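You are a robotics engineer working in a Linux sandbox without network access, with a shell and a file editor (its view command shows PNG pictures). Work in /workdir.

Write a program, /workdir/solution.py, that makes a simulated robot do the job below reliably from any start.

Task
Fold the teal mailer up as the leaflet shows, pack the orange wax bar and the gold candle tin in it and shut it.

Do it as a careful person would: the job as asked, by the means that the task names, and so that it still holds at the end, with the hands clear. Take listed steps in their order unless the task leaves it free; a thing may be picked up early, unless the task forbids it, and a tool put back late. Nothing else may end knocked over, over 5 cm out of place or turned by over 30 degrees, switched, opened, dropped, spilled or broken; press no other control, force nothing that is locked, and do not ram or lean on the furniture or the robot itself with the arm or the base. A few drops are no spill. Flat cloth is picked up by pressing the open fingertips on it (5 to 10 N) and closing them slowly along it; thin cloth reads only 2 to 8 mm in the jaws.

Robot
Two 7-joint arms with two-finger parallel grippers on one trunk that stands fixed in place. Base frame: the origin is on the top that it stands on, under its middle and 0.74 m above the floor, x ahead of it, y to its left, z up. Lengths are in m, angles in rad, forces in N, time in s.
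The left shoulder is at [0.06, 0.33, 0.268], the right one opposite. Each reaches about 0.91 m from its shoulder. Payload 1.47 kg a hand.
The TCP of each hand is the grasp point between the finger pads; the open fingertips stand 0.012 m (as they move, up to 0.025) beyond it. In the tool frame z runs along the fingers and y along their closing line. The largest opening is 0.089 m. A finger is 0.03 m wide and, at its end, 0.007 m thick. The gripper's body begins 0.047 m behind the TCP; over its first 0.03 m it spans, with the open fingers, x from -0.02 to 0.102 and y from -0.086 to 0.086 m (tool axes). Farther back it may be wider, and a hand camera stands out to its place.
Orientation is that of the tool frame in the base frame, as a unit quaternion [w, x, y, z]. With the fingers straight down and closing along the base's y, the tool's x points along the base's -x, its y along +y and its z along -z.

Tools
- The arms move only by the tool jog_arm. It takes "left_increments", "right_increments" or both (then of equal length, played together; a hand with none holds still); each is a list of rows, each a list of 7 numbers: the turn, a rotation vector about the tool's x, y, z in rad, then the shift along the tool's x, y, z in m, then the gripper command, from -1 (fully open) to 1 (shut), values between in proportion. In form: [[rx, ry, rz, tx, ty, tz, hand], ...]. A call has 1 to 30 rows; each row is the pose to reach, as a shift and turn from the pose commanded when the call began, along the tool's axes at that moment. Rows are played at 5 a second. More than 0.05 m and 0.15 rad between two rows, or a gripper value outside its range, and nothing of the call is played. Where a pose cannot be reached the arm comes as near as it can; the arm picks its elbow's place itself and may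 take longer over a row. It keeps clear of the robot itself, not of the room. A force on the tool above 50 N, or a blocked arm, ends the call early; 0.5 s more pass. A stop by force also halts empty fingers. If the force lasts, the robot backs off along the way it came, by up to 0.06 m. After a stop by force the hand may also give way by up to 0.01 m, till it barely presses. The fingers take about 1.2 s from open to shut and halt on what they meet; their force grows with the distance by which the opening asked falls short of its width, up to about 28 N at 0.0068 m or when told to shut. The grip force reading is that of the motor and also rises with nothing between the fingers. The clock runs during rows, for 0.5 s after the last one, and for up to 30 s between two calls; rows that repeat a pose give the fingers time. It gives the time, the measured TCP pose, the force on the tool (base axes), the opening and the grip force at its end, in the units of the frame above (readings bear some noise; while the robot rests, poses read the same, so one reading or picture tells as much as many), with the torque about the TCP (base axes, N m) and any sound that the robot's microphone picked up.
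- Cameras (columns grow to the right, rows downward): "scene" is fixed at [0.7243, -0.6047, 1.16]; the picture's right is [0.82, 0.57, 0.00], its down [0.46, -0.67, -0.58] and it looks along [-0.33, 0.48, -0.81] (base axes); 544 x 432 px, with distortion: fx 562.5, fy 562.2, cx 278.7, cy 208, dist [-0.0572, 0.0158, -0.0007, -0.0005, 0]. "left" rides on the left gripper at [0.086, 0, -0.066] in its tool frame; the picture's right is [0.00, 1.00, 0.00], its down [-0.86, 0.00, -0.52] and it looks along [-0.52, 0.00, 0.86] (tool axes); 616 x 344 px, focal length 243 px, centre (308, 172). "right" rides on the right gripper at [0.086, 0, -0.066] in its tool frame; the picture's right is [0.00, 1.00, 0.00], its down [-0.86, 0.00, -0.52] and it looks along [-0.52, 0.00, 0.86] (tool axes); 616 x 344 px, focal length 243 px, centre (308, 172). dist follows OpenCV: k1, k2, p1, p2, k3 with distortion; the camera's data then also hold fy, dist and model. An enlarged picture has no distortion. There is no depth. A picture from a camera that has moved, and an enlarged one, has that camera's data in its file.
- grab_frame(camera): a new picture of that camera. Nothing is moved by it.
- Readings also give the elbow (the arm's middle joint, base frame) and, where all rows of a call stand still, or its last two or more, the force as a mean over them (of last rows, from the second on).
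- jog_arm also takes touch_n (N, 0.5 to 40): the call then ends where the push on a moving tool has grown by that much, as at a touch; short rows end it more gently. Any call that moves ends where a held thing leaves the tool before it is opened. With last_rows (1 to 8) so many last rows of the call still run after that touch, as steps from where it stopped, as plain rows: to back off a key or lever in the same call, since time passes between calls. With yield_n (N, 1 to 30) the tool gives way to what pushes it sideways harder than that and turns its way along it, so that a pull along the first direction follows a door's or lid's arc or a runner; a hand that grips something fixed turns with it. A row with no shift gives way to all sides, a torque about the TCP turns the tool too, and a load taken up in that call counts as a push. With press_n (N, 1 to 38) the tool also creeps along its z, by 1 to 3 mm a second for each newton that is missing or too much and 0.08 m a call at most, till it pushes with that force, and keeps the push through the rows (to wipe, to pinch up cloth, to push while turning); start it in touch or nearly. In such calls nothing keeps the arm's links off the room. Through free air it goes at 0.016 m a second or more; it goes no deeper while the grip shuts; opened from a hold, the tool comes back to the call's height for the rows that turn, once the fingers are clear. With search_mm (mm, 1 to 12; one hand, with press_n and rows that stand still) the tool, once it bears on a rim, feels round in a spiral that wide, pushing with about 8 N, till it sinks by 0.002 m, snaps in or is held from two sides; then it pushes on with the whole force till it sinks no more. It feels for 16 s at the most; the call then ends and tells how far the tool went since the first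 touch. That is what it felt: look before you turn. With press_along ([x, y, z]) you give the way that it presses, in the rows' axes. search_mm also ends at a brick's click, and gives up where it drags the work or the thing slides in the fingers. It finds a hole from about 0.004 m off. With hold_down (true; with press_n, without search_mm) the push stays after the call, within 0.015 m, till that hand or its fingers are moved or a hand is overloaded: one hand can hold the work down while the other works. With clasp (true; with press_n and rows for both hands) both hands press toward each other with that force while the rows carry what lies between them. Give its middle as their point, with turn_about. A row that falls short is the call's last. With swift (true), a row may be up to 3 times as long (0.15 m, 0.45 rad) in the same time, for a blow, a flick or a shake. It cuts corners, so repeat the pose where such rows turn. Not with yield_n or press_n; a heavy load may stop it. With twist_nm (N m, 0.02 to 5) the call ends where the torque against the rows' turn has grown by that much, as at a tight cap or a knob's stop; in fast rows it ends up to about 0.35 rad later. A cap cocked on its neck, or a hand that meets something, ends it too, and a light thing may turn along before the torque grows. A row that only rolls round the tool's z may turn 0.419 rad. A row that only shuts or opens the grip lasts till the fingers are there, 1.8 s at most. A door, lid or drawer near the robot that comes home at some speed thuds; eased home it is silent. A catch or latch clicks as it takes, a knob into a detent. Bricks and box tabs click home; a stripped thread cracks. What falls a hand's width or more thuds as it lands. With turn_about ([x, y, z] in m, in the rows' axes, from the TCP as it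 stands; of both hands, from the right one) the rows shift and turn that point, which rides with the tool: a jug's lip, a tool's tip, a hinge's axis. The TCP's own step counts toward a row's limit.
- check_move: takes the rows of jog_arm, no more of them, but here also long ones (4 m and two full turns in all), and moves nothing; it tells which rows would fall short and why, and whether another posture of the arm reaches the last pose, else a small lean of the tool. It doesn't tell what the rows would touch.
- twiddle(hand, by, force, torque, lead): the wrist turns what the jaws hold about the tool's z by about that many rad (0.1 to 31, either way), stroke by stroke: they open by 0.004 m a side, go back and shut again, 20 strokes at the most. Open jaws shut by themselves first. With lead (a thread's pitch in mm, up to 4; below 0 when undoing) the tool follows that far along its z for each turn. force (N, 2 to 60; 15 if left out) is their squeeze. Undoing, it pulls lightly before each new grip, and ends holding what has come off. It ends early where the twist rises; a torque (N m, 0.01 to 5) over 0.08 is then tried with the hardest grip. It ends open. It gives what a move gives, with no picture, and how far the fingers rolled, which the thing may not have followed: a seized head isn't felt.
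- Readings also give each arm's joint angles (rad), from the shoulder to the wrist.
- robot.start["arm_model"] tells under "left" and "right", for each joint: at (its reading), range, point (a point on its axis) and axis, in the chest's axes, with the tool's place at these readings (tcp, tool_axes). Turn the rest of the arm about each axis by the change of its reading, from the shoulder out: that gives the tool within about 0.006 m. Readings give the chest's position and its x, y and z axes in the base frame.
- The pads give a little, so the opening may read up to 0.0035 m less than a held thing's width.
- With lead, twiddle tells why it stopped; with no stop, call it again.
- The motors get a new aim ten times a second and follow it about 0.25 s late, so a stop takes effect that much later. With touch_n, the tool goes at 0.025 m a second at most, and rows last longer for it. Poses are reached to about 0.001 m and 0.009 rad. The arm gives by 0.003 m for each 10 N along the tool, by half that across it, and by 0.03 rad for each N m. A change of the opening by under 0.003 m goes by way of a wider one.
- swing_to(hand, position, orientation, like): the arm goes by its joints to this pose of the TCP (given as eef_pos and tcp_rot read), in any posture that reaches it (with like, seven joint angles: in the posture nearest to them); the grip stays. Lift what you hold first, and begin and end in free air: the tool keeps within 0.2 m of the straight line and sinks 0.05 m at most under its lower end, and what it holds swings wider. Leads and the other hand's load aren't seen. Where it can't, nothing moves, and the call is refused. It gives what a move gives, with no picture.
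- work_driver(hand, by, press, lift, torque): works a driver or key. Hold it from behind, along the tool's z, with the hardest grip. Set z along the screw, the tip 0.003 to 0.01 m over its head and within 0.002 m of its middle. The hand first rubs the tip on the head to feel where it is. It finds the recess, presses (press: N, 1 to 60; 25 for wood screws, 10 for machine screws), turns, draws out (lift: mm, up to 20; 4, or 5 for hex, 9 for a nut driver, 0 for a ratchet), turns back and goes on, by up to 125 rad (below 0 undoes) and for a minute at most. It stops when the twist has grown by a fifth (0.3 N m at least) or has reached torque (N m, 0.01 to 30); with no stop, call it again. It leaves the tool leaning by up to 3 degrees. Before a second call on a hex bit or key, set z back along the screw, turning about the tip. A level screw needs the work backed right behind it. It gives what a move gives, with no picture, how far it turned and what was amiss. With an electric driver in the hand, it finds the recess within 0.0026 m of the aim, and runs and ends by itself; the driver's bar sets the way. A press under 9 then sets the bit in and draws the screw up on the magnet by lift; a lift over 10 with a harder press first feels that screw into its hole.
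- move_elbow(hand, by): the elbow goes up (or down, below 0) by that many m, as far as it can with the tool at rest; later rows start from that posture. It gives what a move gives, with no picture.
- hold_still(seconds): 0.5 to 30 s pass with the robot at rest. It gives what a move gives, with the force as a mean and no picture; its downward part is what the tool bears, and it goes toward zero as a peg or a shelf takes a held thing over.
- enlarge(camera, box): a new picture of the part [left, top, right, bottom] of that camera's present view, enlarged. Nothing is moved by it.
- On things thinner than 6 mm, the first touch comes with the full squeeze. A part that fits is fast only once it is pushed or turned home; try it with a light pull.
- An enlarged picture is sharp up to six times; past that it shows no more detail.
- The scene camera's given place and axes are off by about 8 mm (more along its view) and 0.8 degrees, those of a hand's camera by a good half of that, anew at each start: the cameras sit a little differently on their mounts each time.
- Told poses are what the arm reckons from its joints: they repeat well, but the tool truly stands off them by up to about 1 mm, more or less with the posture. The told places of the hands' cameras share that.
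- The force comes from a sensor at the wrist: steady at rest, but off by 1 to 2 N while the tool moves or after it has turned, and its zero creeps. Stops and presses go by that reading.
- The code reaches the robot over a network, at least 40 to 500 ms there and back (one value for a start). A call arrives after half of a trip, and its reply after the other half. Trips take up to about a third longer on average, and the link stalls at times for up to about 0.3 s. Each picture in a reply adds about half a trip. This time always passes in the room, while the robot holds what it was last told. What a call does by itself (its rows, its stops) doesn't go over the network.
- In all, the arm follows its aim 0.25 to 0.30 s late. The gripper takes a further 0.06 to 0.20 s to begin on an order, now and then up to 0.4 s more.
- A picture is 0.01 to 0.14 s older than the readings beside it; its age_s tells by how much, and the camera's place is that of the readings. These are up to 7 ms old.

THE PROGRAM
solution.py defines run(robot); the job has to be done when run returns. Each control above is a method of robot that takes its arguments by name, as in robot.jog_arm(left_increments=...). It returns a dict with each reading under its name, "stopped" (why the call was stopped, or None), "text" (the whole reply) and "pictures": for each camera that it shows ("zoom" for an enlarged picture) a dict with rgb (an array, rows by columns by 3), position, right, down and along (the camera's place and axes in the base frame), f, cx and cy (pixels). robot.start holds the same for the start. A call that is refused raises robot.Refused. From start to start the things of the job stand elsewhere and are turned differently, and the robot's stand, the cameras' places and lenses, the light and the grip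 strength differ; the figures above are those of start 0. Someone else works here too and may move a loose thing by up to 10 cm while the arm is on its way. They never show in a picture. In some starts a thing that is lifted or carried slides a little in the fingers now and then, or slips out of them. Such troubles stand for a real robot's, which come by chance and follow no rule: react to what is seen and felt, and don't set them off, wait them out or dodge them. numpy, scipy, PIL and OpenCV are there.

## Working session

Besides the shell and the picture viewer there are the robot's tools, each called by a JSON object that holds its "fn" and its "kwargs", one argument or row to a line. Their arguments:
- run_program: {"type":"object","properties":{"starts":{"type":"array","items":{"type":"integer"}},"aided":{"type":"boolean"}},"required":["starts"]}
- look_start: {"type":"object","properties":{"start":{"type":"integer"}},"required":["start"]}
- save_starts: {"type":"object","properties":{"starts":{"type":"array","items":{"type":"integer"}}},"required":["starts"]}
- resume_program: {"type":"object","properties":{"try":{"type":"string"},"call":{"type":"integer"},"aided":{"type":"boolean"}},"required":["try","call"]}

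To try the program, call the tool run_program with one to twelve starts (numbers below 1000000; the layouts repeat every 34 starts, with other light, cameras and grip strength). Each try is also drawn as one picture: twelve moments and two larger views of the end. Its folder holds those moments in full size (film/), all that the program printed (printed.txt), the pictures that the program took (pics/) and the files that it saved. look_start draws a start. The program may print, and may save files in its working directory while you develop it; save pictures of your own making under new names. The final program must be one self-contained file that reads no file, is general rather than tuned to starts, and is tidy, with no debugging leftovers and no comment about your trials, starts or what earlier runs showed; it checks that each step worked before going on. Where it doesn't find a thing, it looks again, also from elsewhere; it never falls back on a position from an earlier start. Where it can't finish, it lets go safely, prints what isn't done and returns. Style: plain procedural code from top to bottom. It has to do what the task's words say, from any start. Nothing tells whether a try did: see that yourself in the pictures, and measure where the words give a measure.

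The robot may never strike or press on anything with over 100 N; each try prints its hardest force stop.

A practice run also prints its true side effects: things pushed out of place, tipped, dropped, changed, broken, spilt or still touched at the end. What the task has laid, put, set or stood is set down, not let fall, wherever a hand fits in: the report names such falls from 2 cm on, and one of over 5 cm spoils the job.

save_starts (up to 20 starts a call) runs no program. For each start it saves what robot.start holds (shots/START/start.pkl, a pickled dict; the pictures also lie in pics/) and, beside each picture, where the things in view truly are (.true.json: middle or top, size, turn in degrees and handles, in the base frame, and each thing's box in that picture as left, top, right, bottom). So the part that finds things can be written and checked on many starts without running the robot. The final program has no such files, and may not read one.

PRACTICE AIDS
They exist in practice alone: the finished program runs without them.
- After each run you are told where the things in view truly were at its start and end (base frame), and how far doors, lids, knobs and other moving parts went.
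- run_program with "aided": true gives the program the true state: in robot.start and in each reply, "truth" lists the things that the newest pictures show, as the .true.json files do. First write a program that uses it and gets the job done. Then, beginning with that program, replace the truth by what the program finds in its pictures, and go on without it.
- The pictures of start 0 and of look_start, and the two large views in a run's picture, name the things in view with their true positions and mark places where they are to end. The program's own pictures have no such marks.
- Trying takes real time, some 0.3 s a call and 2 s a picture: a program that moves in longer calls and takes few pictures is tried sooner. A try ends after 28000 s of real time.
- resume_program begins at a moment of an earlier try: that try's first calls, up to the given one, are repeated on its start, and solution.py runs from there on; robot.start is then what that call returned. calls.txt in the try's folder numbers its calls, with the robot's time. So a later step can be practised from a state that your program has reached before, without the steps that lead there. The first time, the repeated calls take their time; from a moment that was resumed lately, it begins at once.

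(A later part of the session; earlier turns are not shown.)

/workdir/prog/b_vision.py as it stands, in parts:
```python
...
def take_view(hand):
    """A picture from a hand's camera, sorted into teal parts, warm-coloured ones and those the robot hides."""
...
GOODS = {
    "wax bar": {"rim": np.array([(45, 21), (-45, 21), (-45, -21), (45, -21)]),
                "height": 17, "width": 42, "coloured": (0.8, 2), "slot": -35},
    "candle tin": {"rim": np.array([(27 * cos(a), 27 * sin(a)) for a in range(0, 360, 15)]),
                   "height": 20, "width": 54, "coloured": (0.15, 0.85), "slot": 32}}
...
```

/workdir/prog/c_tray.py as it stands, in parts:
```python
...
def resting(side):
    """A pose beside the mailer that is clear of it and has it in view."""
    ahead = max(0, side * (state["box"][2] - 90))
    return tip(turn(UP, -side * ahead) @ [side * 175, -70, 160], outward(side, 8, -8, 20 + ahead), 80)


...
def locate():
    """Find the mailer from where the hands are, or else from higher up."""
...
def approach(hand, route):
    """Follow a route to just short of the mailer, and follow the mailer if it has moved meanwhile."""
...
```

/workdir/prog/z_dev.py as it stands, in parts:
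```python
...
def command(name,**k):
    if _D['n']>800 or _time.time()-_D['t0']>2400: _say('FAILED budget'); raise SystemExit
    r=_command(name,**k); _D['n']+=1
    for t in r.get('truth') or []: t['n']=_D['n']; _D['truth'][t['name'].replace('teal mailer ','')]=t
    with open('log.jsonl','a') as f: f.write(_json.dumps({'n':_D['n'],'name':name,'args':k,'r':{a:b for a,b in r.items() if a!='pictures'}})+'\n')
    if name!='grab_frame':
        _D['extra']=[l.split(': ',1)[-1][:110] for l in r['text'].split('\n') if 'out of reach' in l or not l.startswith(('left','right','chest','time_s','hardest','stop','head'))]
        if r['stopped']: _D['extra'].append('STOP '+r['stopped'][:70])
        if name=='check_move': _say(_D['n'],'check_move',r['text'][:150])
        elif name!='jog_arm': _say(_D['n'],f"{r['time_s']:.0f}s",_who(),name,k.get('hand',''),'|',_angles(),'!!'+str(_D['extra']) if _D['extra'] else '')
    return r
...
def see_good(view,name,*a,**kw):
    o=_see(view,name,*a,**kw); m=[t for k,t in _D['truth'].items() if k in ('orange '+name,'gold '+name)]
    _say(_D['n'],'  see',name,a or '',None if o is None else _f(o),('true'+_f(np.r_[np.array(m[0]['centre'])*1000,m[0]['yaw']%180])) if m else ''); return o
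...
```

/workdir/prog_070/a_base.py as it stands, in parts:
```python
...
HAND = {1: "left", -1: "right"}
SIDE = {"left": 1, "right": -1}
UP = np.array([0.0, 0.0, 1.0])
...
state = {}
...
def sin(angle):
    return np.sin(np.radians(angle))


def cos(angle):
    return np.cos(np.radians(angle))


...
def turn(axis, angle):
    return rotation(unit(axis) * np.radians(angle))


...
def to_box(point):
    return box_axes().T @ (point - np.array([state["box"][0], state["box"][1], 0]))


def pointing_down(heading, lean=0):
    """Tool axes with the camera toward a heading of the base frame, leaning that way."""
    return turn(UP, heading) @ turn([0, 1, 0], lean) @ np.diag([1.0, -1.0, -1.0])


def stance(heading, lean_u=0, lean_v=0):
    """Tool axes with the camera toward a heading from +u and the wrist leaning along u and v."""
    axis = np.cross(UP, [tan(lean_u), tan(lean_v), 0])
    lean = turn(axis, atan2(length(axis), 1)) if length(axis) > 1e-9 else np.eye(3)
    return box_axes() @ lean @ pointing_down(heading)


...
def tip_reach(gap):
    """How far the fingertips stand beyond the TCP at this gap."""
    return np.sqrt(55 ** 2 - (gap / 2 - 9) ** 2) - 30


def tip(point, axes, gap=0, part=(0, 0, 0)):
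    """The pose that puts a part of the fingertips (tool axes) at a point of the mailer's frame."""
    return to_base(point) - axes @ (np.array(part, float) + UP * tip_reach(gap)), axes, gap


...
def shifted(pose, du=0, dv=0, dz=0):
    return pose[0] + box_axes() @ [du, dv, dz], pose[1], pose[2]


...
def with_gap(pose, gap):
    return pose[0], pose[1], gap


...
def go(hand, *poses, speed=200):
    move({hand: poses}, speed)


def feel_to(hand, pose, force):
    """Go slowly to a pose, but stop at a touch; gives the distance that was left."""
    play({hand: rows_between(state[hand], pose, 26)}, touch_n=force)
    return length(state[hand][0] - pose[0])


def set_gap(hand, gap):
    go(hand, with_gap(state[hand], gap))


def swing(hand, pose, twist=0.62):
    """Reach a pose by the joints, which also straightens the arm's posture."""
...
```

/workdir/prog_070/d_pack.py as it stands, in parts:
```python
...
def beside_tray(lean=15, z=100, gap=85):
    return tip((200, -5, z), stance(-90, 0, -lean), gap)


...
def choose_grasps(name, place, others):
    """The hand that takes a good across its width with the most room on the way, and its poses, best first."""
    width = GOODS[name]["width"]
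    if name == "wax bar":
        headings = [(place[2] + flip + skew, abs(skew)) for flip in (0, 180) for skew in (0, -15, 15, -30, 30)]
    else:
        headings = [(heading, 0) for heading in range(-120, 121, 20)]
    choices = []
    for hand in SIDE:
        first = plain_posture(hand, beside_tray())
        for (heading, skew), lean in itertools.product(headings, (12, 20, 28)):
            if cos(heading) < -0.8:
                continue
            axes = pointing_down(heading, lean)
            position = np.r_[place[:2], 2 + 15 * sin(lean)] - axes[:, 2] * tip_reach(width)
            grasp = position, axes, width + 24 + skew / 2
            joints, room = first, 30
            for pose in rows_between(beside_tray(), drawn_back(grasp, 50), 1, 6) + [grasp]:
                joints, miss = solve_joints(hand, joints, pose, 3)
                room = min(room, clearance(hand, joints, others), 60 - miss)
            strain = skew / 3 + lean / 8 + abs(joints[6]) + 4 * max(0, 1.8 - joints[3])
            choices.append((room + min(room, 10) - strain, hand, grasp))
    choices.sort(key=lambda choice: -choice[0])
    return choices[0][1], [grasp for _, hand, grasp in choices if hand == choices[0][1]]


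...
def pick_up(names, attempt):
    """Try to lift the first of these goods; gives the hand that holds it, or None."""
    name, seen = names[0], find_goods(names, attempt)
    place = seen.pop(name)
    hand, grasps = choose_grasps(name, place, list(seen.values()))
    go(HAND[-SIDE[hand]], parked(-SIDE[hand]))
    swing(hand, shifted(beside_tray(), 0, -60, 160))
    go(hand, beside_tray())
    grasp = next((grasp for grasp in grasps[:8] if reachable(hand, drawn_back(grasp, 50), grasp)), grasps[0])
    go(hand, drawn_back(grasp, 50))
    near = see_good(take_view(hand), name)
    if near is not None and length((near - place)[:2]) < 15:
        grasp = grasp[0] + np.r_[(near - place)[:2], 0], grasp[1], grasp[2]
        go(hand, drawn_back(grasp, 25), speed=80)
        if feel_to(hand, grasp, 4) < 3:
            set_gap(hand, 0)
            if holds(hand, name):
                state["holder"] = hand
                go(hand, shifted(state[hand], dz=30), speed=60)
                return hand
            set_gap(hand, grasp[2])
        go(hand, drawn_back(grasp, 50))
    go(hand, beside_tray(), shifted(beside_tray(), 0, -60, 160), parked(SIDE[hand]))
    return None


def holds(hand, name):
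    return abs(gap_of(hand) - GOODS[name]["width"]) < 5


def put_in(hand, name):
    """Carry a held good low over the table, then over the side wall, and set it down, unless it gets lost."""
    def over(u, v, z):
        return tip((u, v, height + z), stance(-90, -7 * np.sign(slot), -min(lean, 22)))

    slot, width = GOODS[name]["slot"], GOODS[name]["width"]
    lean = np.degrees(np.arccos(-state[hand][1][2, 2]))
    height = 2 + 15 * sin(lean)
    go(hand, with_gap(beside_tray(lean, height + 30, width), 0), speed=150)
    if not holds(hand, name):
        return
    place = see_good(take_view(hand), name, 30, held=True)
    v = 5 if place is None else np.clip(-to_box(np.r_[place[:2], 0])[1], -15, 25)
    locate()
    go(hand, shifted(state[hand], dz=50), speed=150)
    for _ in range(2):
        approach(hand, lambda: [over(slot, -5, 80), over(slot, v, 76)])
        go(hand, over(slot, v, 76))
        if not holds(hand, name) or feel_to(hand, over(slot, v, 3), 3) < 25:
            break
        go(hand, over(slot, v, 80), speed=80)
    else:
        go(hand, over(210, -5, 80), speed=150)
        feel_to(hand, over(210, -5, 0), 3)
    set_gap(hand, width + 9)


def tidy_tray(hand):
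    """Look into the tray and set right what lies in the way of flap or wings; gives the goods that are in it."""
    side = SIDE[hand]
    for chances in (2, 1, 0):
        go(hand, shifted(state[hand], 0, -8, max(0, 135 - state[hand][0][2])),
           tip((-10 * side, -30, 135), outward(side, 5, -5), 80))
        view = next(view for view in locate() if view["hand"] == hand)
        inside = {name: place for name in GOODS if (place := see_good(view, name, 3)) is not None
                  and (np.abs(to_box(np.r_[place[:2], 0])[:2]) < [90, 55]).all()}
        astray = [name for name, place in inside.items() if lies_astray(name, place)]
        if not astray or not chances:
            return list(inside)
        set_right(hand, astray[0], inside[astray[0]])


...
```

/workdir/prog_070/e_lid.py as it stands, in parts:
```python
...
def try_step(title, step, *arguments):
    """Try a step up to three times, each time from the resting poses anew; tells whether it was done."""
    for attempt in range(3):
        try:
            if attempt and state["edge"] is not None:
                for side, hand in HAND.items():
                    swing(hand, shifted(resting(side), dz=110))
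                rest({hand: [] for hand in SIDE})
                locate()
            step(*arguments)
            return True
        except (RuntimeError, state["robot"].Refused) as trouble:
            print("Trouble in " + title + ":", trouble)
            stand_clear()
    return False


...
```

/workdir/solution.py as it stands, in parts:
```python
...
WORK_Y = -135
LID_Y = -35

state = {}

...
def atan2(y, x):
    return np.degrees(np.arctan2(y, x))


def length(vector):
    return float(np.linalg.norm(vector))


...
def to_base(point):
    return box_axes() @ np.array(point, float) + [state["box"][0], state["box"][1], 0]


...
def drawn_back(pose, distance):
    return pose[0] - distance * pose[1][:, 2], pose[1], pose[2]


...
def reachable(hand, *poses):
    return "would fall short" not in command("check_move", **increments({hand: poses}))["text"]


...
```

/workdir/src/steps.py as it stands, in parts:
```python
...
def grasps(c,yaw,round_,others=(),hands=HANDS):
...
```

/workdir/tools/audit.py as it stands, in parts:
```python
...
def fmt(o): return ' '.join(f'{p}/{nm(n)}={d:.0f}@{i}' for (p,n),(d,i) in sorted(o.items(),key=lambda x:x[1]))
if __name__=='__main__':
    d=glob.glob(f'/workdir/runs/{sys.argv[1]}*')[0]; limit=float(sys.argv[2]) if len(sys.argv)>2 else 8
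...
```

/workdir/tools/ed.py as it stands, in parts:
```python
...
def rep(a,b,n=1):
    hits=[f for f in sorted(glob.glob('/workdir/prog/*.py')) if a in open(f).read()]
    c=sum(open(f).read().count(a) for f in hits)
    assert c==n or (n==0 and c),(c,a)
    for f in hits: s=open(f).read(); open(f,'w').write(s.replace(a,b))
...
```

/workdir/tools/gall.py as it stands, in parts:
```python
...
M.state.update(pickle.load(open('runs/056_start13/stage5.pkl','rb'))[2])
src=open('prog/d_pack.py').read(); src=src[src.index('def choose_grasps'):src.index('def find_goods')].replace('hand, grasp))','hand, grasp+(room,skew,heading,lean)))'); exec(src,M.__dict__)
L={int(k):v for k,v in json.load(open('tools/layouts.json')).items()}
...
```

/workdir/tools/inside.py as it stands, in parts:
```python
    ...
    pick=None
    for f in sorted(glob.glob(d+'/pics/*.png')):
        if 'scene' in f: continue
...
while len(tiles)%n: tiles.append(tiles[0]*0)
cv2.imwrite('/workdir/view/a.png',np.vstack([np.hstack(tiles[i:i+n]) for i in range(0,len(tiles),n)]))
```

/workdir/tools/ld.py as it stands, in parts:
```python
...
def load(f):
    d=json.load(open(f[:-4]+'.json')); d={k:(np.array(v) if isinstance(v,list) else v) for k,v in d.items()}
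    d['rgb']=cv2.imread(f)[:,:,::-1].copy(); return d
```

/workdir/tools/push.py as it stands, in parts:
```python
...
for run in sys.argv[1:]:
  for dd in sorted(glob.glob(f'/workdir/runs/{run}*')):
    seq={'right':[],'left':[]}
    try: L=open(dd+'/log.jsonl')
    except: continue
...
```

```bash
cd /workdir && cat > tools/pc.py <<'E'
# pc.py cols scale run:call ...   pictures taken by these calls
import sys,glob,json,cv2,numpy as np,os
def pic(run,n):
    d=glob.glob(f'/workdir/runs/{run}')[0]
    G=[l['n'] for l in map(json.loads,open(d+'/log.jsonl')) if l['name']=='grab_frame']
    F=[f for f in sorted(glob.glob(d+'/pics/*.png')) if not os.path.basename(f).startswith('000')]
    return F[G.index(n)]
if __name__=='__main__':
    cols=int(sys.argv[1]); sc=float(sys.argv[2]); I=[]
    for a in sys.argv[3:]:
        r,n=a.split(':'); im=cv2.resize(cv2.imread(pic(r,int(n))),None,fx=sc,fy=sc,interpolation=cv2.INTER_AREA); cv2.putText(im,a,(3,14),0,0.5,(0,255,255),1); I.append(im)
    h=max(i.shape[0] for i in I); w=max(i.shape[1] for i in I); rows=(len(I)+cols-1)//cols
    O=np.zeros((rows*h,cols*w,3),np.uint8)
    for k,i in enumerate(I): O[k//cols*h:k//cols*h+i.shape[0],k%cols*w:k%cols*w+i.shape[1]]=i
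    cv2.imwrite('/workdir/view/a.png',O)
E
python tools/pc.py 2 0.9 076_start232:226 076_start232:232 076_start235:226 076_start235:240; ls tools; python - <<'E'
import pickle,glob
print({tuple(pickle.load(open(f,'rb'))[2]['shoulder']['left'].round()) for f in glob.glob('/workdir/runs/0[67]*/stage1.pkl')})
E
grep -h '(30,)' runs/0[67]*/say.txt | grep bar | awk '{$1="";print}' | tr -d '\n' | sed 's/see wax bar (30,)//g'
```

```text
audit.py
b
bb.py
dry.py
dry2.py
dryall.py
ears.py
ed.py
f
fitik.py
fits.py
gall.py
gd.py
goods.py
gr.py
hand.py
inside.py
layouts.json
ld.py
line.py
m.py
mk
mkx
names.py
off.py
parts.py
pc.py
post.py
probe.py
push.py
rect.py
s
summ.py
sw.py
tr.py
{(np.float64(60.0), np.float64(330.0), np.float64(268.0))}
  (339 43 -1) true(342 44 37 0)  (340 44 0) true(342 46 39 179)  (343 44 0) true(346 45 39 0)  (335 46 0) true(338 44 38 0)  (340 45 0) true(342 47 39 0)  (294 45 0) true(299 46 38 179)  (339 45 0) true(341 45 38 0)  (342 48 0) true(345 46 38 0)  (342 45 0) true(343 44 39 0)  (345 46 0) true(349 46 36 0)  (342 44 -1) true(344 44 38 0)  (294 45 0) true(293 45 39 179)  (338 42 0) true(342 42 38 179)  (340 45 -1) true(345 45 36 0)  (346 45 0) true(347 45 38 0)  (342 45 0) true(345 45 39 0)  (241 42 -1) true(242 44 37 179)  (289 43 -1) true(291 45 38 179)  (298 46 -1) true(298 45 39 179)  (335 41 0) true(340 44 38 0)  (292 45 0) true(296 45 38 0)  (339 40 0) true(342 41 38 0)  (243 44 0) true(245 46 38 0)  (296 46 0) true(300 44 35 0)  (338 44 0) true(343 46 38 0)  (340 42 -1) true(344 45 37 179)  (240 43 0) true(243 45 38 0)  (343 41 0) true(345 41 39 0)  (338 45 0) true(340 44 38 1)  (291 47 -1) true(294 46 33 0)  (340 45 0) true(345 46 39 179)  (297 56 162) true(294 43 37 0)  (290 48 0) true(292 47 38 0)  (348 43 -1) true(345 45 39 179)  (338 46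 0) true(342 45 38 0)  (298 43 0) true(300 44 38 179)  (346 44 -1) true(347 46 38 179)  (343 44 -1) true(346 44 39 179)  (344 43 -1) true(346 44 37 179)  (233 38 89) true(295 41 37 179)  (290 45 0) true(294 46 39 0)  (289 46 0) true(294 45 38 0)  (343 43 -1) true(347 45 36 179)  (290 45 0) true(292 46 37 0)
```

View /workdir/view/a.png

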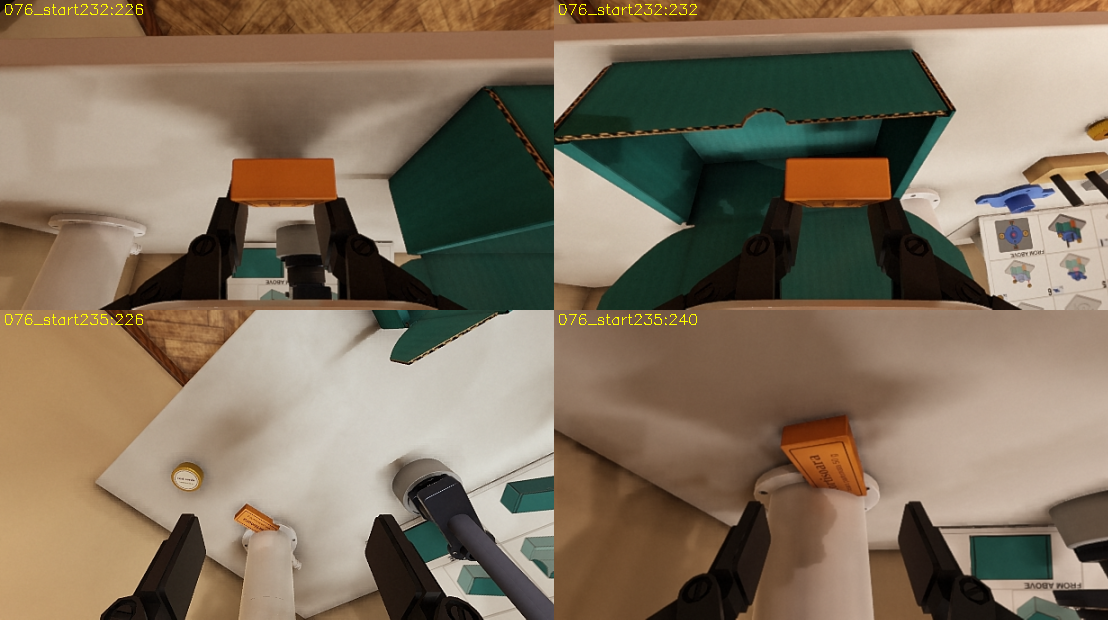

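```bash
cd /workdir && grep -c "would fall short" runs/0[67]*/say.txt | grep -v ':0' | tr '\n' ' '; echo; python - <<'E'
import json,glob,numpy as np,re
for d in sorted(glob.glob('runs/06[59]*')+glob.glob('runs/076*')):
    L=[json.loads(l) for l in open(d+'/log.jsonl')][:110]; s=''; bad=False
    for i,l in enumerate(L):
        if (l['args'].get('touch_n') or 0)>=18:
            h='left' if 'left_increments' in l['args'] else 'right'; a=L[i-1]['r']; b=l['r']
            p=np.array(a[h+'_eef_pos'])*1000; q=np.array(b[h+'_eef_pos'])*1000
            if b['stopped']: bad=True
            s+=f"\n    {h[0]} at({p[0]:.0f},{p[1]:.0f},{p[2]:.1f}) F0={a[h+'_force'][2]:.0f} d({q[0]-p[0]:.0f},{q[1]-p[1]:.0f}) F1={np.round(b[h+'_force'])} "+('STOP '+re.sub(r'.*tool ','',b['stopped'])[:46] if b['stopped'] else '')
    if bad: print(d,s)
E
```

```text
runs/076_start235/say.txt:8 
runs/065_start27 
    r at(221,-75,26.9) F0=17 d(1,-4) F1=[-0.  0.  0.] STOP got
    r at(221,-79,27.2) F0=12 d(2,-64) F1=[-2.  4. 10.] 
    l at(195,-130,27.4) F0=5 d(105,0) F1=[-3.  0.  6.] 
    l at(240,-138,27.3) F0=3 d(105,1) F1=[ 2. -0.  4.] STOP got
    l at(312,-141,27.1) F0=4 d(24,-1) F1=[-2. -0.  5.] 
runs/065_start30 
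    r at(167,-4,27.2) F0=16 d(0,-11) F1=[ 0. -1.  1.] STOP got
    r at(167,-12,27.3) F0=14 d(0,-25) F1=[-0. -0.  1.] STOP got
    r at(169,-38,27.4) F0=9 d(0,-100) F1=[0. 1. 0.] STOP got
    l at(150,-118,27.2) F0=3 d(105,0) F1=[1. 0. 4.] STOP got
    l at(190,-125,27.4) F0=3 d(105,-0) F1=[-3.  0.  7.] 
    l at(256,-131,27.4) F0=2 d(42,0) F1=[-3. -0.  6.] 
runs/065_start31 
    r at(232,9,27.1) F0=17 d(2,-45) F1=[-0. -0.  1.] STOP got
    r at(237,-20,26.9) F0=10 d(2,-25) F1=[-0.  0.  1.] STOP got
    r at(241,-47,27.0) F0=8 d(-1,-78) F1=[-1. -1.  3.] STOP got
    r at(247,-99,27.0) F0=8 d(0,-41) F1=[-2.  3.  8.] 
    l at(219,-131,27.5) F0=2 d(56,2) F1=[1. 1. 4.] STOP got
    l at(242,-133,27.4) F0=4 d(105,0) F1=[-3.  0.  7.] 
    l at(314,-138,27.5) F0=4 d(28,0) F1=[-2.  0.  6.] 
runs/065_start32 
    l at(239,-120,26.9) F0=5 d(24,1) F1=[2. 0. 4.] STOP got
    l at(254,-123,27.0) F0=4 d(95,0) F1=[-3.  1.  6.] 
runs/065_start39 
    r at(248,5,27.1) F0=14 d(1,-19) F1=[0. 0. 1.] STOP got
    r at(251,-6,27.1) F0=10 d(1,-120) F1=[-0.  0.  1.] STOP got
    l at(227,-117,28.1) F0=4 d(105,-0) F1=[-4.  0.  9.] 
    l at(298,-123,28.1) F0=4 d(40,-0) F1=[-3. -1.  7.] 
runs/065_start44 
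    r at(264,6,27.3) F0=16 d(1,-12) F1=[ 0. -0.  1.] STOP got
    r at(265,0,27.6) F0=13 d(1,-45) F1=[-0. -0.  0.] STOP got
    r at(268,-38,27.6) F0=8 d(0,-114) F1=[-1.  3.  8.] 
    l at(245,-131,27.5) F0=1 d(104,1) F1=[-3. -0.  6.] 
runs/065_start45 
    r at(168,-1,27.1) F0=15 d(1,-22) F1=[ 0. -0.  1.] STOP got
    r at(167,-20,27.2) F0=14 d(2,-62) F1=[ 0. -0.  1.] STOP got
    r at(170,-75,27.4) F0=8 d(1,-70) F1=[-2.  3.  8.] 
    l at(150,-127,26.7) F0=3 d(105,1) F1=[-2.  1.  4.] 
    l at(185,-133,26.8) F0=2 d(65,0) F1=[-1.  0.  3.] 
    l at(217,-135,26.7) F0=3 d(21,1) F1=[-1.  0.  3.] 
runs/065_start46 
    r at(237,-9,27.0) F0=16 d(1,-15) F1=[-0.  0.  1.] STOP got
    r at(240,-22,27.0) F0=10 d(2,-8) F1=[-0.  0.  1.] STOP got
    r at(241,-32,27.0) F0=8 d(1,-123) F1=[-2.  3.  8.] 
    l at(235,-127,27.0) F0=1 d(52,0) F1=[-3.  1.  6.] 
runs/065_start50 
    r at(180,-17,27.4) F0=17 d(0,-9) F1=[-0. -0.  1.] STOP got
    r at(181,-27,27.2) F0=13 d(0,-35) F1=[-1. -1.  1.] STOP got
    r at(183,-61,27.3) F0=9 d(0,-88) F1=[-2.  2.  9.] 
    l at(157,-130,27.5) F0=6 d(105,1) F1=[-2.  0.  4.] STOP got
    l at(210,-134,27.5) F0=4 d(104,0) F1=[-3. -0.  6.] 
runs/065_start54 
    l at(181,-129,27.4) F0=3 d(3,-1) F1=[-0.  0.  2.] STOP got
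    l at(183,-131,27.4) F0=5 d(10,0) F1=[1. 1. 4.] STOP got
    l at(187,-132,27.6) F0=4 d(105,0) F1=[-3.  0.  6.] 
    l at(233,-136,27.2) F0=4 d(105,-0) F1=[-3.  0.  7.] 
    l at(299,-141,27.4) F0=4 d(39,0) F1=[-3.  1.  7.] 
runs/065_start55 
    r at(206,-72,27.0) F0=18 d(1,-3) F1=[0. 0. 1.] STOP got
    r at(206,-79,27.1) F0=12 d(1,-10) F1=[-0. -1.  1.] STOP got
    r at(208,-89,27.1) F0=7 d(0,-53) F1=[-2.  3.  8.] 
    l at(180,-130,27.4) F0=3 d(106,0) F1=[-3.  1.  7.] 
    l at(241,-136,27.2) F0=3 d(51,0) F1=[-2. -0.  6.] 
runs/065_start60 
    l at(209,-144,27.0) F0=6 d(13,0) F1=[ 1. -0.  3.] STOP got
    l at(214,-145,26.9) F0=4 d(104,-0) F1=[-3. -0.  7.] 
    l at(259,-150,27.0) F0=5 d(104,0) F1=[-3.  1.  7.] 
runs/069_start115 
    l at(151,-130,27.4) F0=7 d(2,-0) F1=[0. 0. 1.] STOP got
    l at(154,-132,27.5) F0=5 d(24,0) F1=[1. 0. 4.] STOP got
    l at(168,-135,27.4) F0=3 d(59,1) F1=[ 1. -0.  4.] STOP got
    l at(212,-137,27.5) F0=4 d(44,-0) F1=[-3.  1.  6.] 
runs/069_start116 
    l at(153,-141,26.8) F0=0 d(11,1) F1=[1. 1. 4.] STOP got
    l at(158,-142,26.7) F0=4 d(74,1) F1=[1. 0. 4.] STOP got
    l at(188,-146,26.8) F0=3 d(105,0) F1=[-2.  0.  4.] 
    l at(222,-150,26.8) F0=3 d(80,0) F1=[-3.  2.  8.] 
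    l at(259,-153,26.9) F0=2 d(29,1) F1=[-2.  1.  4.] 
runs/069_start117 
    l at(254,-120,27.3) F0=6 d(27,0) F1=[1. 0. 2.] STOP got
    l at(277,-122,27.3) F0=5 d(77,0) F1=[-2.  0.  6.] 
runs/069_start119 
    l at(269,-130,27.3) F0=5 d(60,2) F1=[ 1. -0.  3.] STOP got
runs/069_start121 
    l at(150,-144,27.7) F0=7 d(3,-1) F1=[0. 0. 1.] STOP got
    l at(150,-146,27.7) F0=7 d(25,0) F1=[1. 0. 4.] STOP got
    l at(150,-148,27.8) F0=4 d(105,0) F1=[-3.  1.  6.] 
    l at(154,-154,27.6) F0=4 d(59,1) F1=[2. 1. 4.] STOP got
    l at(207,-169,27.8) F0=8 d(-0,37) F1=[-0. -3.  6.] 
    l at(196,-140,27.9) F0=4 d(39,0) F1=[-3.  1.  6.] 
runs/069_start124 
    l at(179,-141,27.4) F0=6 d(10,-1) F1=[ 0. -0.  1.] STOP got
    l at(185,-144,27.5) F0=4 d(105,0) F1=[-1.  0.  5.] STOP got
    l at(236,-149,27.1) F0=4 d(104,1) F1=[-3.  1.  6.] 
    l at(309,-154,27.4) F0=3 d(31,0) F1=[-2.  0.  6.] 
runs/069_start125 
    l at(201,-141,27.1) F0=9 d(11,-1) F1=[1. 0. 2.] STOP got
    l at(208,-143,27.3) F0=4 d(46,1) F1=[1. 0. 4.] STOP got
    l at(227,-146,27.2) F0=4 d(106,1) F1=[-2.  0.  4.] 
    l at(265,-149,27.2) F0=2 d(101,0) F1=[-2.  0.  4.] 
runs/069_start126 
    r at(216,24,26.8) F0=13 d(-0,-18) F1=[-0.  0.  1.] STOP got
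    r at(215,12,26.8) F0=11 d(1,-123) F1=[-0.  0.  1.] STOP got
    r at(225,-71,27.0) F0=7 d(1,-76) F1=[-1.  3.  7.] 
    l at(198,-127,27.2) F0=4 d(106,1) F1=[-1.  1.  4.] 
    l at(248,-130,27.2) F0=3 d(59,-1) F1=[-2.  1.  4.] 
runs/069_start127 
    r at(262,-97,27.2) F0=17 d(2,-2) F1=[-0.  0.  0.] STOP got
    r at(264,-101,27.3) F0=11 d(2,-22) F1=[-0.  0.  1.] STOP got
    l at(235,-128,27.1) F0=3 d(105,0) F1=[-2.  1.  6.] 
    l at(280,-133,27.2) F0=2 d(68,0) F1=[-1. -1.  3.] 
    l at(313,-135,27.2) F0=4 d(22,-0) F1=[-2.  1.  5.] 
runs/069_start130 
    r at(163,49,27.6) F0=15 d(1,-28) F1=[ 0. -0.  0.] STOP got
    r at(164,34,27.7) F0=13 d(1,-46) F1=[-0.  0.  1.] STOP got
    r at(167,9,27.6) F0=8 d(1,-148) F1=[-2.  3.  8.] 
    r at(175,-86,27.5) F0=9 d(0,-57) F1=[-1.  3.  8.] 
    l at(150,-129,27.0) F0=3 d(105,1) F1=[-2.  0.  4.] 
    l at(186,-133,26.8) F0=2 d(105,0) F1=[-1.  0.  3.] 
    l at(219,-137,27.2) F0=3 d(105,0) F1=[-1.  0.  2.] 
    l at(283,-141,27.1) F0=3 d(21,0) F1=[-1.  0.  3.] 
runs/069_start131 
    r at(226,44,26.7) F0=12 d(0,-26) F1=[-0.  0.  0.] STOP got
    r at(230,25,26.7) F0=10 d(1,-117) F1=[-0. -0.  0.] STOP got
    r at(238,-48,26.8) F0=6 d(-0,-101) F1=[ 0. -1.  5.] STOP got
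    l at(214,-128,26.8) F0=2 d(105,-0) F1=[-2. -0.  3.] 
    l at(279,-132,26.9) F0=3 d(22,0) F1=[-2.  1.  4.] 
runs/076_start226 
    l at(178,-141,27.8) F0=9 d(9,-1) F1=[1. 0. 2.] STOP got
    l at(183,-145,28.1) F0=6 d(39,1) F1=[1. 1. 3.] STOP got
    l at(202,-149,28.0) F0=4 d(106,0) F1=[-2.  0.  6.] 
    l at(248,-153,27.9) F0=5 d(13,0) F1=[0. 0. 0.] STOP passed its limit at 50 N (the readings are fro
    l at(254,-153,27.7) F0=8 d(24,0) F1=[1. 2. 4.] STOP got
    l at(297,-172,28.0) F0=8 d(-0,40) F1=[-1. -2.  7.] 
    l at(277,-139,28.1) F0=5 d(73,1) F1=[ 1. -2.  5.] STOP got
runs/076_start227 
    l at(201,-142,26.8) F0=6 d(27,0) F1=[1. 0. 4.] STOP got
    l at(214,-144,26.9) F0=4 d(105,0) F1=[-3.  1.  6.] 
    l at(262,-148,27.0) F0=4 d(105,0) F1=[-3.  0.  7.] 
runs/076_start228 
    r at(215,24,26.8) F0=10 d(0,-6) F1=[-0. -1.  1.] STOP got
    r at(215,20,27.1) F0=10 d(1,-148) F1=[-1.  2.  7.] 
    r at(225,-78,26.8) F0=12 d(-0,-40) F1=[-1. -0.  1.] STOP got
    l at(197,-118,27.3) F0=4 d(105,0) F1=[-3.  0.  7.] 
    l at(256,-124,27.3) F0=3 d(47,0) F1=[-2.  1.  6.] 
runs/076_start229 
    r at(264,-98,26.5) F0=15 d(1,-2) F1=[-0. -0.  0.] STOP got
    r at(263,-103,26.8) F0=11 d(1,-36) F1=[0. 3. 7.] 
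    l at(234,-132,27.5) F0=5 d(36,1) F1=[ 1. -0.  1.] STOP got
    l at(252,-136,27.5) F0=4 d(104,0) F1=[-3.  1.  7.] 
runs/076_start230 
    l at(209,-142,27.3) F0=7 d(35,1) F1=[1. 1. 3.] STOP got
    l at(227,-145,27.2) F0=4 d(53,1) F1=[2. 1. 4.] STOP got
    l at(247,-148,27.4) F0=3 d(105,0) F1=[-3.  1.  7.] 
    l at(314,-154,27.2) F0=2 d(36,1) F1=[-2.  1.  4.] 
runs/076_start231 
    r at(219,-76,27.2) F0=14 d(1,-3) F1=[-0.  0.  1.] STOP got
    r at(220,-80,27.3) F0=15 d(2,-42) F1=[-0. -0.  0.] STOP got
    l at(192,-123,26.5) F0=2 d(105,0) F1=[-1.  0.  3.] 
    l at(231,-125,26.7) F0=2 d(105,0) F1=[-2.  0.  3.] 
    l at(279,-127,26.7) F0=2 d(66,-0) F1=[-1. -0.  2.] 
runs/076_start232 
    r at(164,50,27.5) F0=16 d(0,-34) F1=[-0.  0.  0.] STOP got
    r at(165,30,27.3) F0=13 d(1,-123) F1=[-0.  0.  1.] STOP got
    r at(171,-49,27.3) F0=9 d(1,-101) F1=[-1.  3.  7.] 
    l at(150,-123,27.6) F0=5 d(49,0) F1=[1. 1. 4.] STOP got
    l at(166,-132,27.9) F0=4 d(105,-1) F1=[-3.  0.  6.] 
    l at(212,-139,27.5) F0=4 d(105,-0) F1=[-3.  1.  6.] 
runs/076_start233 
    r at(226,43,26.8) F0=12 d(0,-27) F1=[ 0. -1.  1.] STOP got
    r at(229,25,26.8) F0=9 d(0,-148) F1=[-2.  3.  9.] 
    r at(238,-80,26.7) F0=11 d(2,-9) F1=[-0.  0.  0.] STOP got
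    r at(240,-90,26.9) F0=7 d(1,-52) F1=[-1.  3.  8.] 
    l at(213,-131,27.5) F0=2 d(75,2) F1=[1. 2. 4.] STOP got
    l at(266,-136,27.6) F0=5 d(43,1) F1=[-3.  1.  6.] 
runs/076_start234 
    r at(167,-6,27.2) F0=16 d(1,-12) F1=[-0.  0.  1.] STOP got
    r at(168,-13,27.0) F0=10 d(-0,-33) F1=[ 0. -0.  1.] STOP got
    r at(170,-43,27.1) F0=8 d(1,-109) F1=[-2.  4.  9.] 
    l at(150,-124,27.5) F0=5 d(105,2) F1=[-3.  1.  8.] 
    l at(192,-132,27.7) F0=3 d(106,-0) F1=[-3.  0.  7.] 
    l at(259,-137,27.5) F0=4 d(36,-0) F1=[-3.  2.  8.] 
runs/076_start235 
    r at(234,10,27.0) F0=16 d(1,-34) F1=[-0. -0.  1.] STOP got
    r at(236,-14,27.2) F0=10 d(0,-23) F1=[-0.  0.  1.] STOP got
    r at(238,-38,27.1) F0=7 d(0,-115) F1=[-3.  4.  9.] 
    l at(215,-131,26.7) F0=3 d(105,0) F1=[-1.  0.  3.] 
    l at(250,-136,26.7) F0=2 d(106,0) F1=[-1.  0.  3.] 
    l at(300,-139,26.8) F0=2 d(50,0) F1=[-2.  0.  3.] 
runs/076_start236 
    l at(237,-120,27.3) F0=7 d(30,-0) F1=[1. 0. 1.] STOP got
    l at(254,-124,27.4) F0=4 d(92,1) F1=[-2. -0.  6.] 
runs/076_start237 
    r at(192,-55,26.8) F0=17 d(1,-4) F1=[-0.  0.  1.] STOP got
    r at(193,-59,27.2) F0=11 d(2,-38) F1=[-0.  0.  0.] STOP got
    r at(196,-90,27.2) F0=9 d(1,-52) F1=[-0.  3.  7.] 
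    l at(169,-132,26.7) F0=3 d(106,0) F1=[-2. -1.  3.] 
    l at(205,-136,26.7) F0=2 d(94,-0) F1=[-1.  0.  3.] 
    l at(260,-140,26.5) F0=2 d(19,0) F1=[-1. -1.  3.] 
```

```bash
cd /workdir && python - <<'E'
import sys,re; sys.path.insert(0,'tools')
from ed import *
rep('''        headings = [(place[2] + flip + skew, abs(skew)) for flip in (0, 180) for skew in (0, -15, 15, -30, 30)]
    else:
        headings = [(heading, 0) for heading in range(-120, 121, 20)]
''','''        ways = list(itertools.product((place[2], place[2] + 180), (0, -15, 15, -30, 30), (0, 34)))
    else:
        ways = [(heading, 0, 0) for heading in range(-120, 121, 20)]
''')
rep('''        for (heading, skew), lean in itertools.product(headings, (12, 20, 28)):
            if cos(heading) < -0.8:
                continue
            axes = pointing_down(heading, lean)
            position = np.r_[place[:2], 2 + 15 * sin(lean)] - axes[:, 2] * tip_reach(width)
            grasp = position, axes, width + 24 + skew / 2
''','''        for (heading, skew, off_middle), lean in itertools.product(ways, (12, 20, 28)):
            if cos(heading + skew) < -0.8 or (off_middle and abs(skew) > 15):
                continue
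            axes = pointing_down(heading + skew, lean)
            position = np.r_[place[:2], 2 + 15 * sin(lean)] + turn(UP, heading)[:, 0] * off_middle
            grasp = position - axes[:, 2] * tip_reach(width), axes, width + 24 + abs(skew) / 2
''')
rep('''            strain = skew / 3 + lean / 8 + abs(joints[6]) + 4 * max(0, 1.8 - joints[3])''',
'''            strain = abs(skew) / 3 + off_middle / 3 + lean / 8 + abs(joints[6]) + 4 * max(0, 1.8 - joints[3])''')
s=open('prog/d_pack.py').read()
a=s.index('def put_in'); b=s.index('def tidy_tray')
s=s[:a]+'''def put_in(hand, name):
    """Carry a held good low over the table, then over the side wall, and set it down, unless it gets lost.

    One that sits badly in the fingers is set down beside the tray instead, to be taken anew.
    """
    def over(u, v, z):
        return tip((u, v, height + z), stance(-90, -7 * np.sign(slot), -lean))

    def beside(z):
        return with_gap(beside_tray(lean, height + z, width), 0)

    slot, width = GOODS[name]["slot"], GOODS[name]["width"]
    lean = np.degrees(np.arccos(-state[hand][1][2, 2]))
    height = 2 + 15 * sin(lean)
    go(hand, beside(30), speed=150)
    if not holds(hand, name):
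        return
    place = see_good(take_view(hand), name, 30, held=True)
    u, v, _ = to_box(np.r_[place[:2], 0]) - [200, -5, 0] if place is not None else [np.inf] * 3
    if lean < 22 and abs(u) < 9 and abs(v) < 16:
        locate()
        go(hand, shifted(state[hand], dz=60), speed=150)
        approach(hand, lambda: [over(slot, -5, 90), over(slot, -5 - v, 82)])
        go(hand, over(slot, -5 - v, 80))
        if not holds(hand, name) or feel_to(hand, over(slot, -5 - v, 3), 3) < 25:
            set_gap(hand, width + 9)
            return
        go(hand, over(slot, -5 - v, 112), speed=80)
        locate()
        go(hand, beside(112), beside(45), speed=150)
    feel_to(hand, beside(0), 8)
    set_gap(hand, width + 20)


'''+s[b:]
open('prog/d_pack.py','w').write(s)
rep('''                for side, hand in HAND.items():
                    swing(hand, shifted(resting(side), dz=110))''','''                for hand in sorted(SIDE, key=lambda hand: SIDE[hand] * to_box(state[hand][0])[0]):
                    swing(hand, shifted(resting(SIDE[hand]), dz=110))''')
E
grep -h '   grasp' runs/06[59]*/say.txt runs/076*/say.txt | awk '{print $2,$6}' | sort | uniq -c; cat tools/gr.py | head -30; grep -h -A3 'pick_up . g4' runs/06[59]*/say.txt runs/076*/say.txt | grep put_in | grep -oE 'bar\([^)]*\)' | awk '{print $5}' | tr -d ')' | sort -n | uniq -c | tr '\n' ';'
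```

```text
      6 left 12
      5 left 20
     20 left 28
      7 right 12
      5 right 20
     31 right 28
import json,time
exec(open('/workdir/solution.py').read())
for s in range(34):
    T={}
    for c in ('scene','left','right'):
        for t in json.load(open(f'/workdir/shots/{s}/pics/000_{c}.true.json'))['things']: T[t['name']]=t
    S['box']=(np.array([T['teal mailer']['centre'][0]+0.09,-0.17,0]),turn(UP,90))
    for n in ('orange wax bar','gold candle tin'):
        if n in T and s!=18:
            t=time.time(); G=grasps(T[n]['centre'],T[n]['yaw'],'tin' in n)
            b=[[g for g in G if g[1]==h][0] for h in HANDS]
            if b[0][0]>1.2: print(s,n[-3:],T[n]['centre'][:2],T[n]['yaw'],*[(round(float(g[0]),1),g[2:4],fmt(g[7][:5]*1000)) for g in b])
print(time.time()-t)
     30 0;      1 1;      1 5;      1 15;      1 16;
```

```bash
cd /workdir && python - <<'E'
import glob,re,numpy as np
for nm in ('wax bar','candle tin'):
    O=[]
    for f in sorted(glob.glob('runs/06[0-9]*/say.txt')+glob.glob('runs/076*/say.txt')):
        box=None
        for l in open(f):
            m=re.search(r'fit \S+ \((\S+) (\S+) (\S+)\)',l)
            if m: box=np.array(m.groups(),float)
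            if 'see '+nm+' (30,)' in l:
                m=re.search(r'\(30,\) \((\S+) (\S+) (\S+)\)',l)
                if not m: O.append('None:'+f[5:17]); continue
                p=np.array(m.groups(),float); a=np.radians(box[2]); d=p[:2]-box[:2]
                O.append('%d/%d'%(d@[np.cos(a),np.sin(a)]-200,d@[-np.sin(a),np.cos(a)]+5))
    print(nm,*O)
E
```

```text
wax bar 0/3 -1/2 0/-1 1/5 -1/2 -1/-2 0/0 2/0 0/0 0/-3 0/0 0/-1 0/2 0/2 0/-2 0/0 -2/1 -2/3 0/-1 -2/6 0/0 -1/0 -2/1 1/-2 -1/2 -3/2 -2/1 0/0 0/0 1/1 -1/2 11/-2 1/1 -2/-5 1/2 -1/-2 -2/0 -1/0 -1/-1 -4/58 0/1 0/2 -2/0 -1/0
candle tin -1/3 0/4 0/0 1/4 -1/2 0/-3 0/1 2/4 0/-1 0/4 0/-1 0/2 0/4 -1/3 0/2 2/2 0/0 -2/1 0/0 -2/2 0/1 -2/4 0/2 0/6 -1/1 -1/4 -1/2 -2/0 0/3 -3/0 -1/4 -1/-1 1/0 -1/-2 0/1 -1/0 -2/3 -1/2 0/2 -1/5 0/1 0/1 0/4 0/0
```

```bash
cd /workdir && python - <<'E'
import sys,re; sys.path.insert(0,'tools')
from ed import *
rep("stance(-90, -7 * np.sign(slot), -lean))","stance(-90, -7 * np.sign(slot), -min(lean, 22)))")
s=open('prog/d_pack.py').read()
a=s.index('    u, v, _ = to_box(np.r_[place[:2], 0]) - [200'); b=s.index('    feel_to(hand, beside(0), 8)')
s=s[:a]+'''    offset = np.full(2, np.inf) if place is None else to_box(np.r_[place[:2], 0])[:2] - BESIDE_TRAY
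    if length(offset) < 9:
        v = 5 - offset[1]
        locate()
        go(hand, shifted(state[hand], dz=60), speed=150)
        approach(hand, lambda: [over(slot, -5, 90), over(slot, v, 80)])
        go(hand, over(slot, v, 80))
        if not holds(hand, name) or feel_to(hand, over(slot, v, 3), 3) < 25:
            set_gap(hand, width + 9)
            return
        go(hand, over(slot, -5, 112), speed=80)
        locate()
        go(hand, beside(112), beside(45), speed=150)
'''+s[b:]
open('prog/d_pack.py','w').write(s)
rep("    return tip((200, -5, z), stance(-90, 0, -lean), gap)","    return tip((*BESIDE_TRAY, z), stance(-90, 0, -lean), gap)")
rep("LID_Y = -35\n","LID_Y = -35\nBESIDE_TRAY = (200, -5)\n")
rep('''    grasp = next((grasp for grasp in grasps[:8] if reachable(hand, drawn_back(grasp, 50), grasp)), grasps[0])
''','''    grasp = next((grasp for grasp in grasps[:20] if reachable(hand, drawn_back(grasp, 50), grasp)), None)
    if grasp is None:
        raise RuntimeError("the " + name + " is out of reach")
''')
E
tools/mk final; cat > tools/gr2.py <<'E'
import pickle,glob,re,time,sys
exec(open('/workdir/solution.py').read())
for d in sorted(sum((glob.glob('/workdir/runs/'+a) for a in sys.argv[1:]),[])):
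    state.update(pickle.load(open(d+'/stage7.pkl','rb'))[2]); state['box']=np.array([state['edge']-66,-155,90.])
    P=[]
    for l in open(d+'/say.txt'):
        m=re.search(r'see wax bar  \((\S+) (\S+) (\S+)\)',l)
        if m:
            p=np.array(m.groups(),float)
            if not P or length(p[:2]-P[-1][:2])>15: P.append(p)
    for p in P+([np.r_[to_base((200,-5,0))[:2],0],np.r_[to_base((200,29,0))[:2],0]] if d[-1] in '25' else []):
        t=time.time(); h,G=choose_grasps('wax bar',p,[]); s=''
        for g in G[:3]: s+=' (h%.0f l%.0f o%.0f)'%(atan2(g[1][1,0],g[1][0,0]),np.degrees(np.arccos(-g[1][2,2])),length((g[0]+g[1][:,2]*tip_reach(42))[:2]-p[:2]))
        print(d[-8:],p,h,s,'%.1fs'%(time.time()-t))
E
python tools/gr2.py '076*'
```

```text
start226 [144. 142. 109.] right  (h-71 l12 o0) (h-56 l12 o0) (h-41 l12 o0) 1.2s
start227 [230. 196.  -3.] right  (h-3 l20 o0) (h-3 l28 o0) (h-3 l12 o0) 0.6s
start228 [219. 346.  -4.] right  (h-19 l28 o0) (h-34 l28 o0) (h-19 l28 o34) 0.6s
start229 [285. 213.  96.] right  (h96 l12 o0) (h81 l12 o0) (h111 l12 o0) 1.2s
start230 [298. 141.  19.] right  (h19 l12 o0) (h19 l20 o0) (h19 l28 o0) 0.7s
start231 [ 61. 192. 126.] right  (h-39 l28 o0) (h-39 l20 o0) (h-24 l28 o0) 1.1s
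start232 [172. 292. 116.] right  (h-34 l28 o0) (h-49 l28 o34) (h-49 l28 o0) 1.1s
start232 [289.  45.   0.] right  (h30 l12 o0) (h30 l20 o0) (h30 l28 o0) 0.6s
start232 [255.  45.   0.] right  (h30 l12 o0) (h30 l20 o0) (h30 l28 o0) 0.6s
start233 [214. 284. 168.] right  (h-12 l28 o0) (h-27 l28 o0) (h3 l28 o0) 0.7s
start234 [  6. 214. 141.] right  (h-39 l28 o34) (h-24 l28 o34) (h-39 l28 o0) 1.0s
start235 [158. 237.   4.] right  (h4 l28 o0) (h-11 l28 o0) (h4 l28 o34) 0.6s
start235 [126. 309.  10.] right  (h-5 l28 o34) (h10 l20 o34) (h-5 l20 o34) 0.7s
start235 [342.  45.   0.] right  (h30 l12 o0) (h30 l20 o0) (h30 l28 o0) 0.6s
start235 [308.  45.   0.] right  (h30 l12 o0) (h30 l20 o0) (h30 l28 o0) 0.6s
start236 [118. 138.  64.] right  (h34 l28 o0) (h34 l20 o0) (h34 l12 o0) 1.1s
start237 [ 50. 125. 147.] right  (h-3 l28 o0) (h-3 l20 o0) (h-3 l12 o0) 0.9s
```

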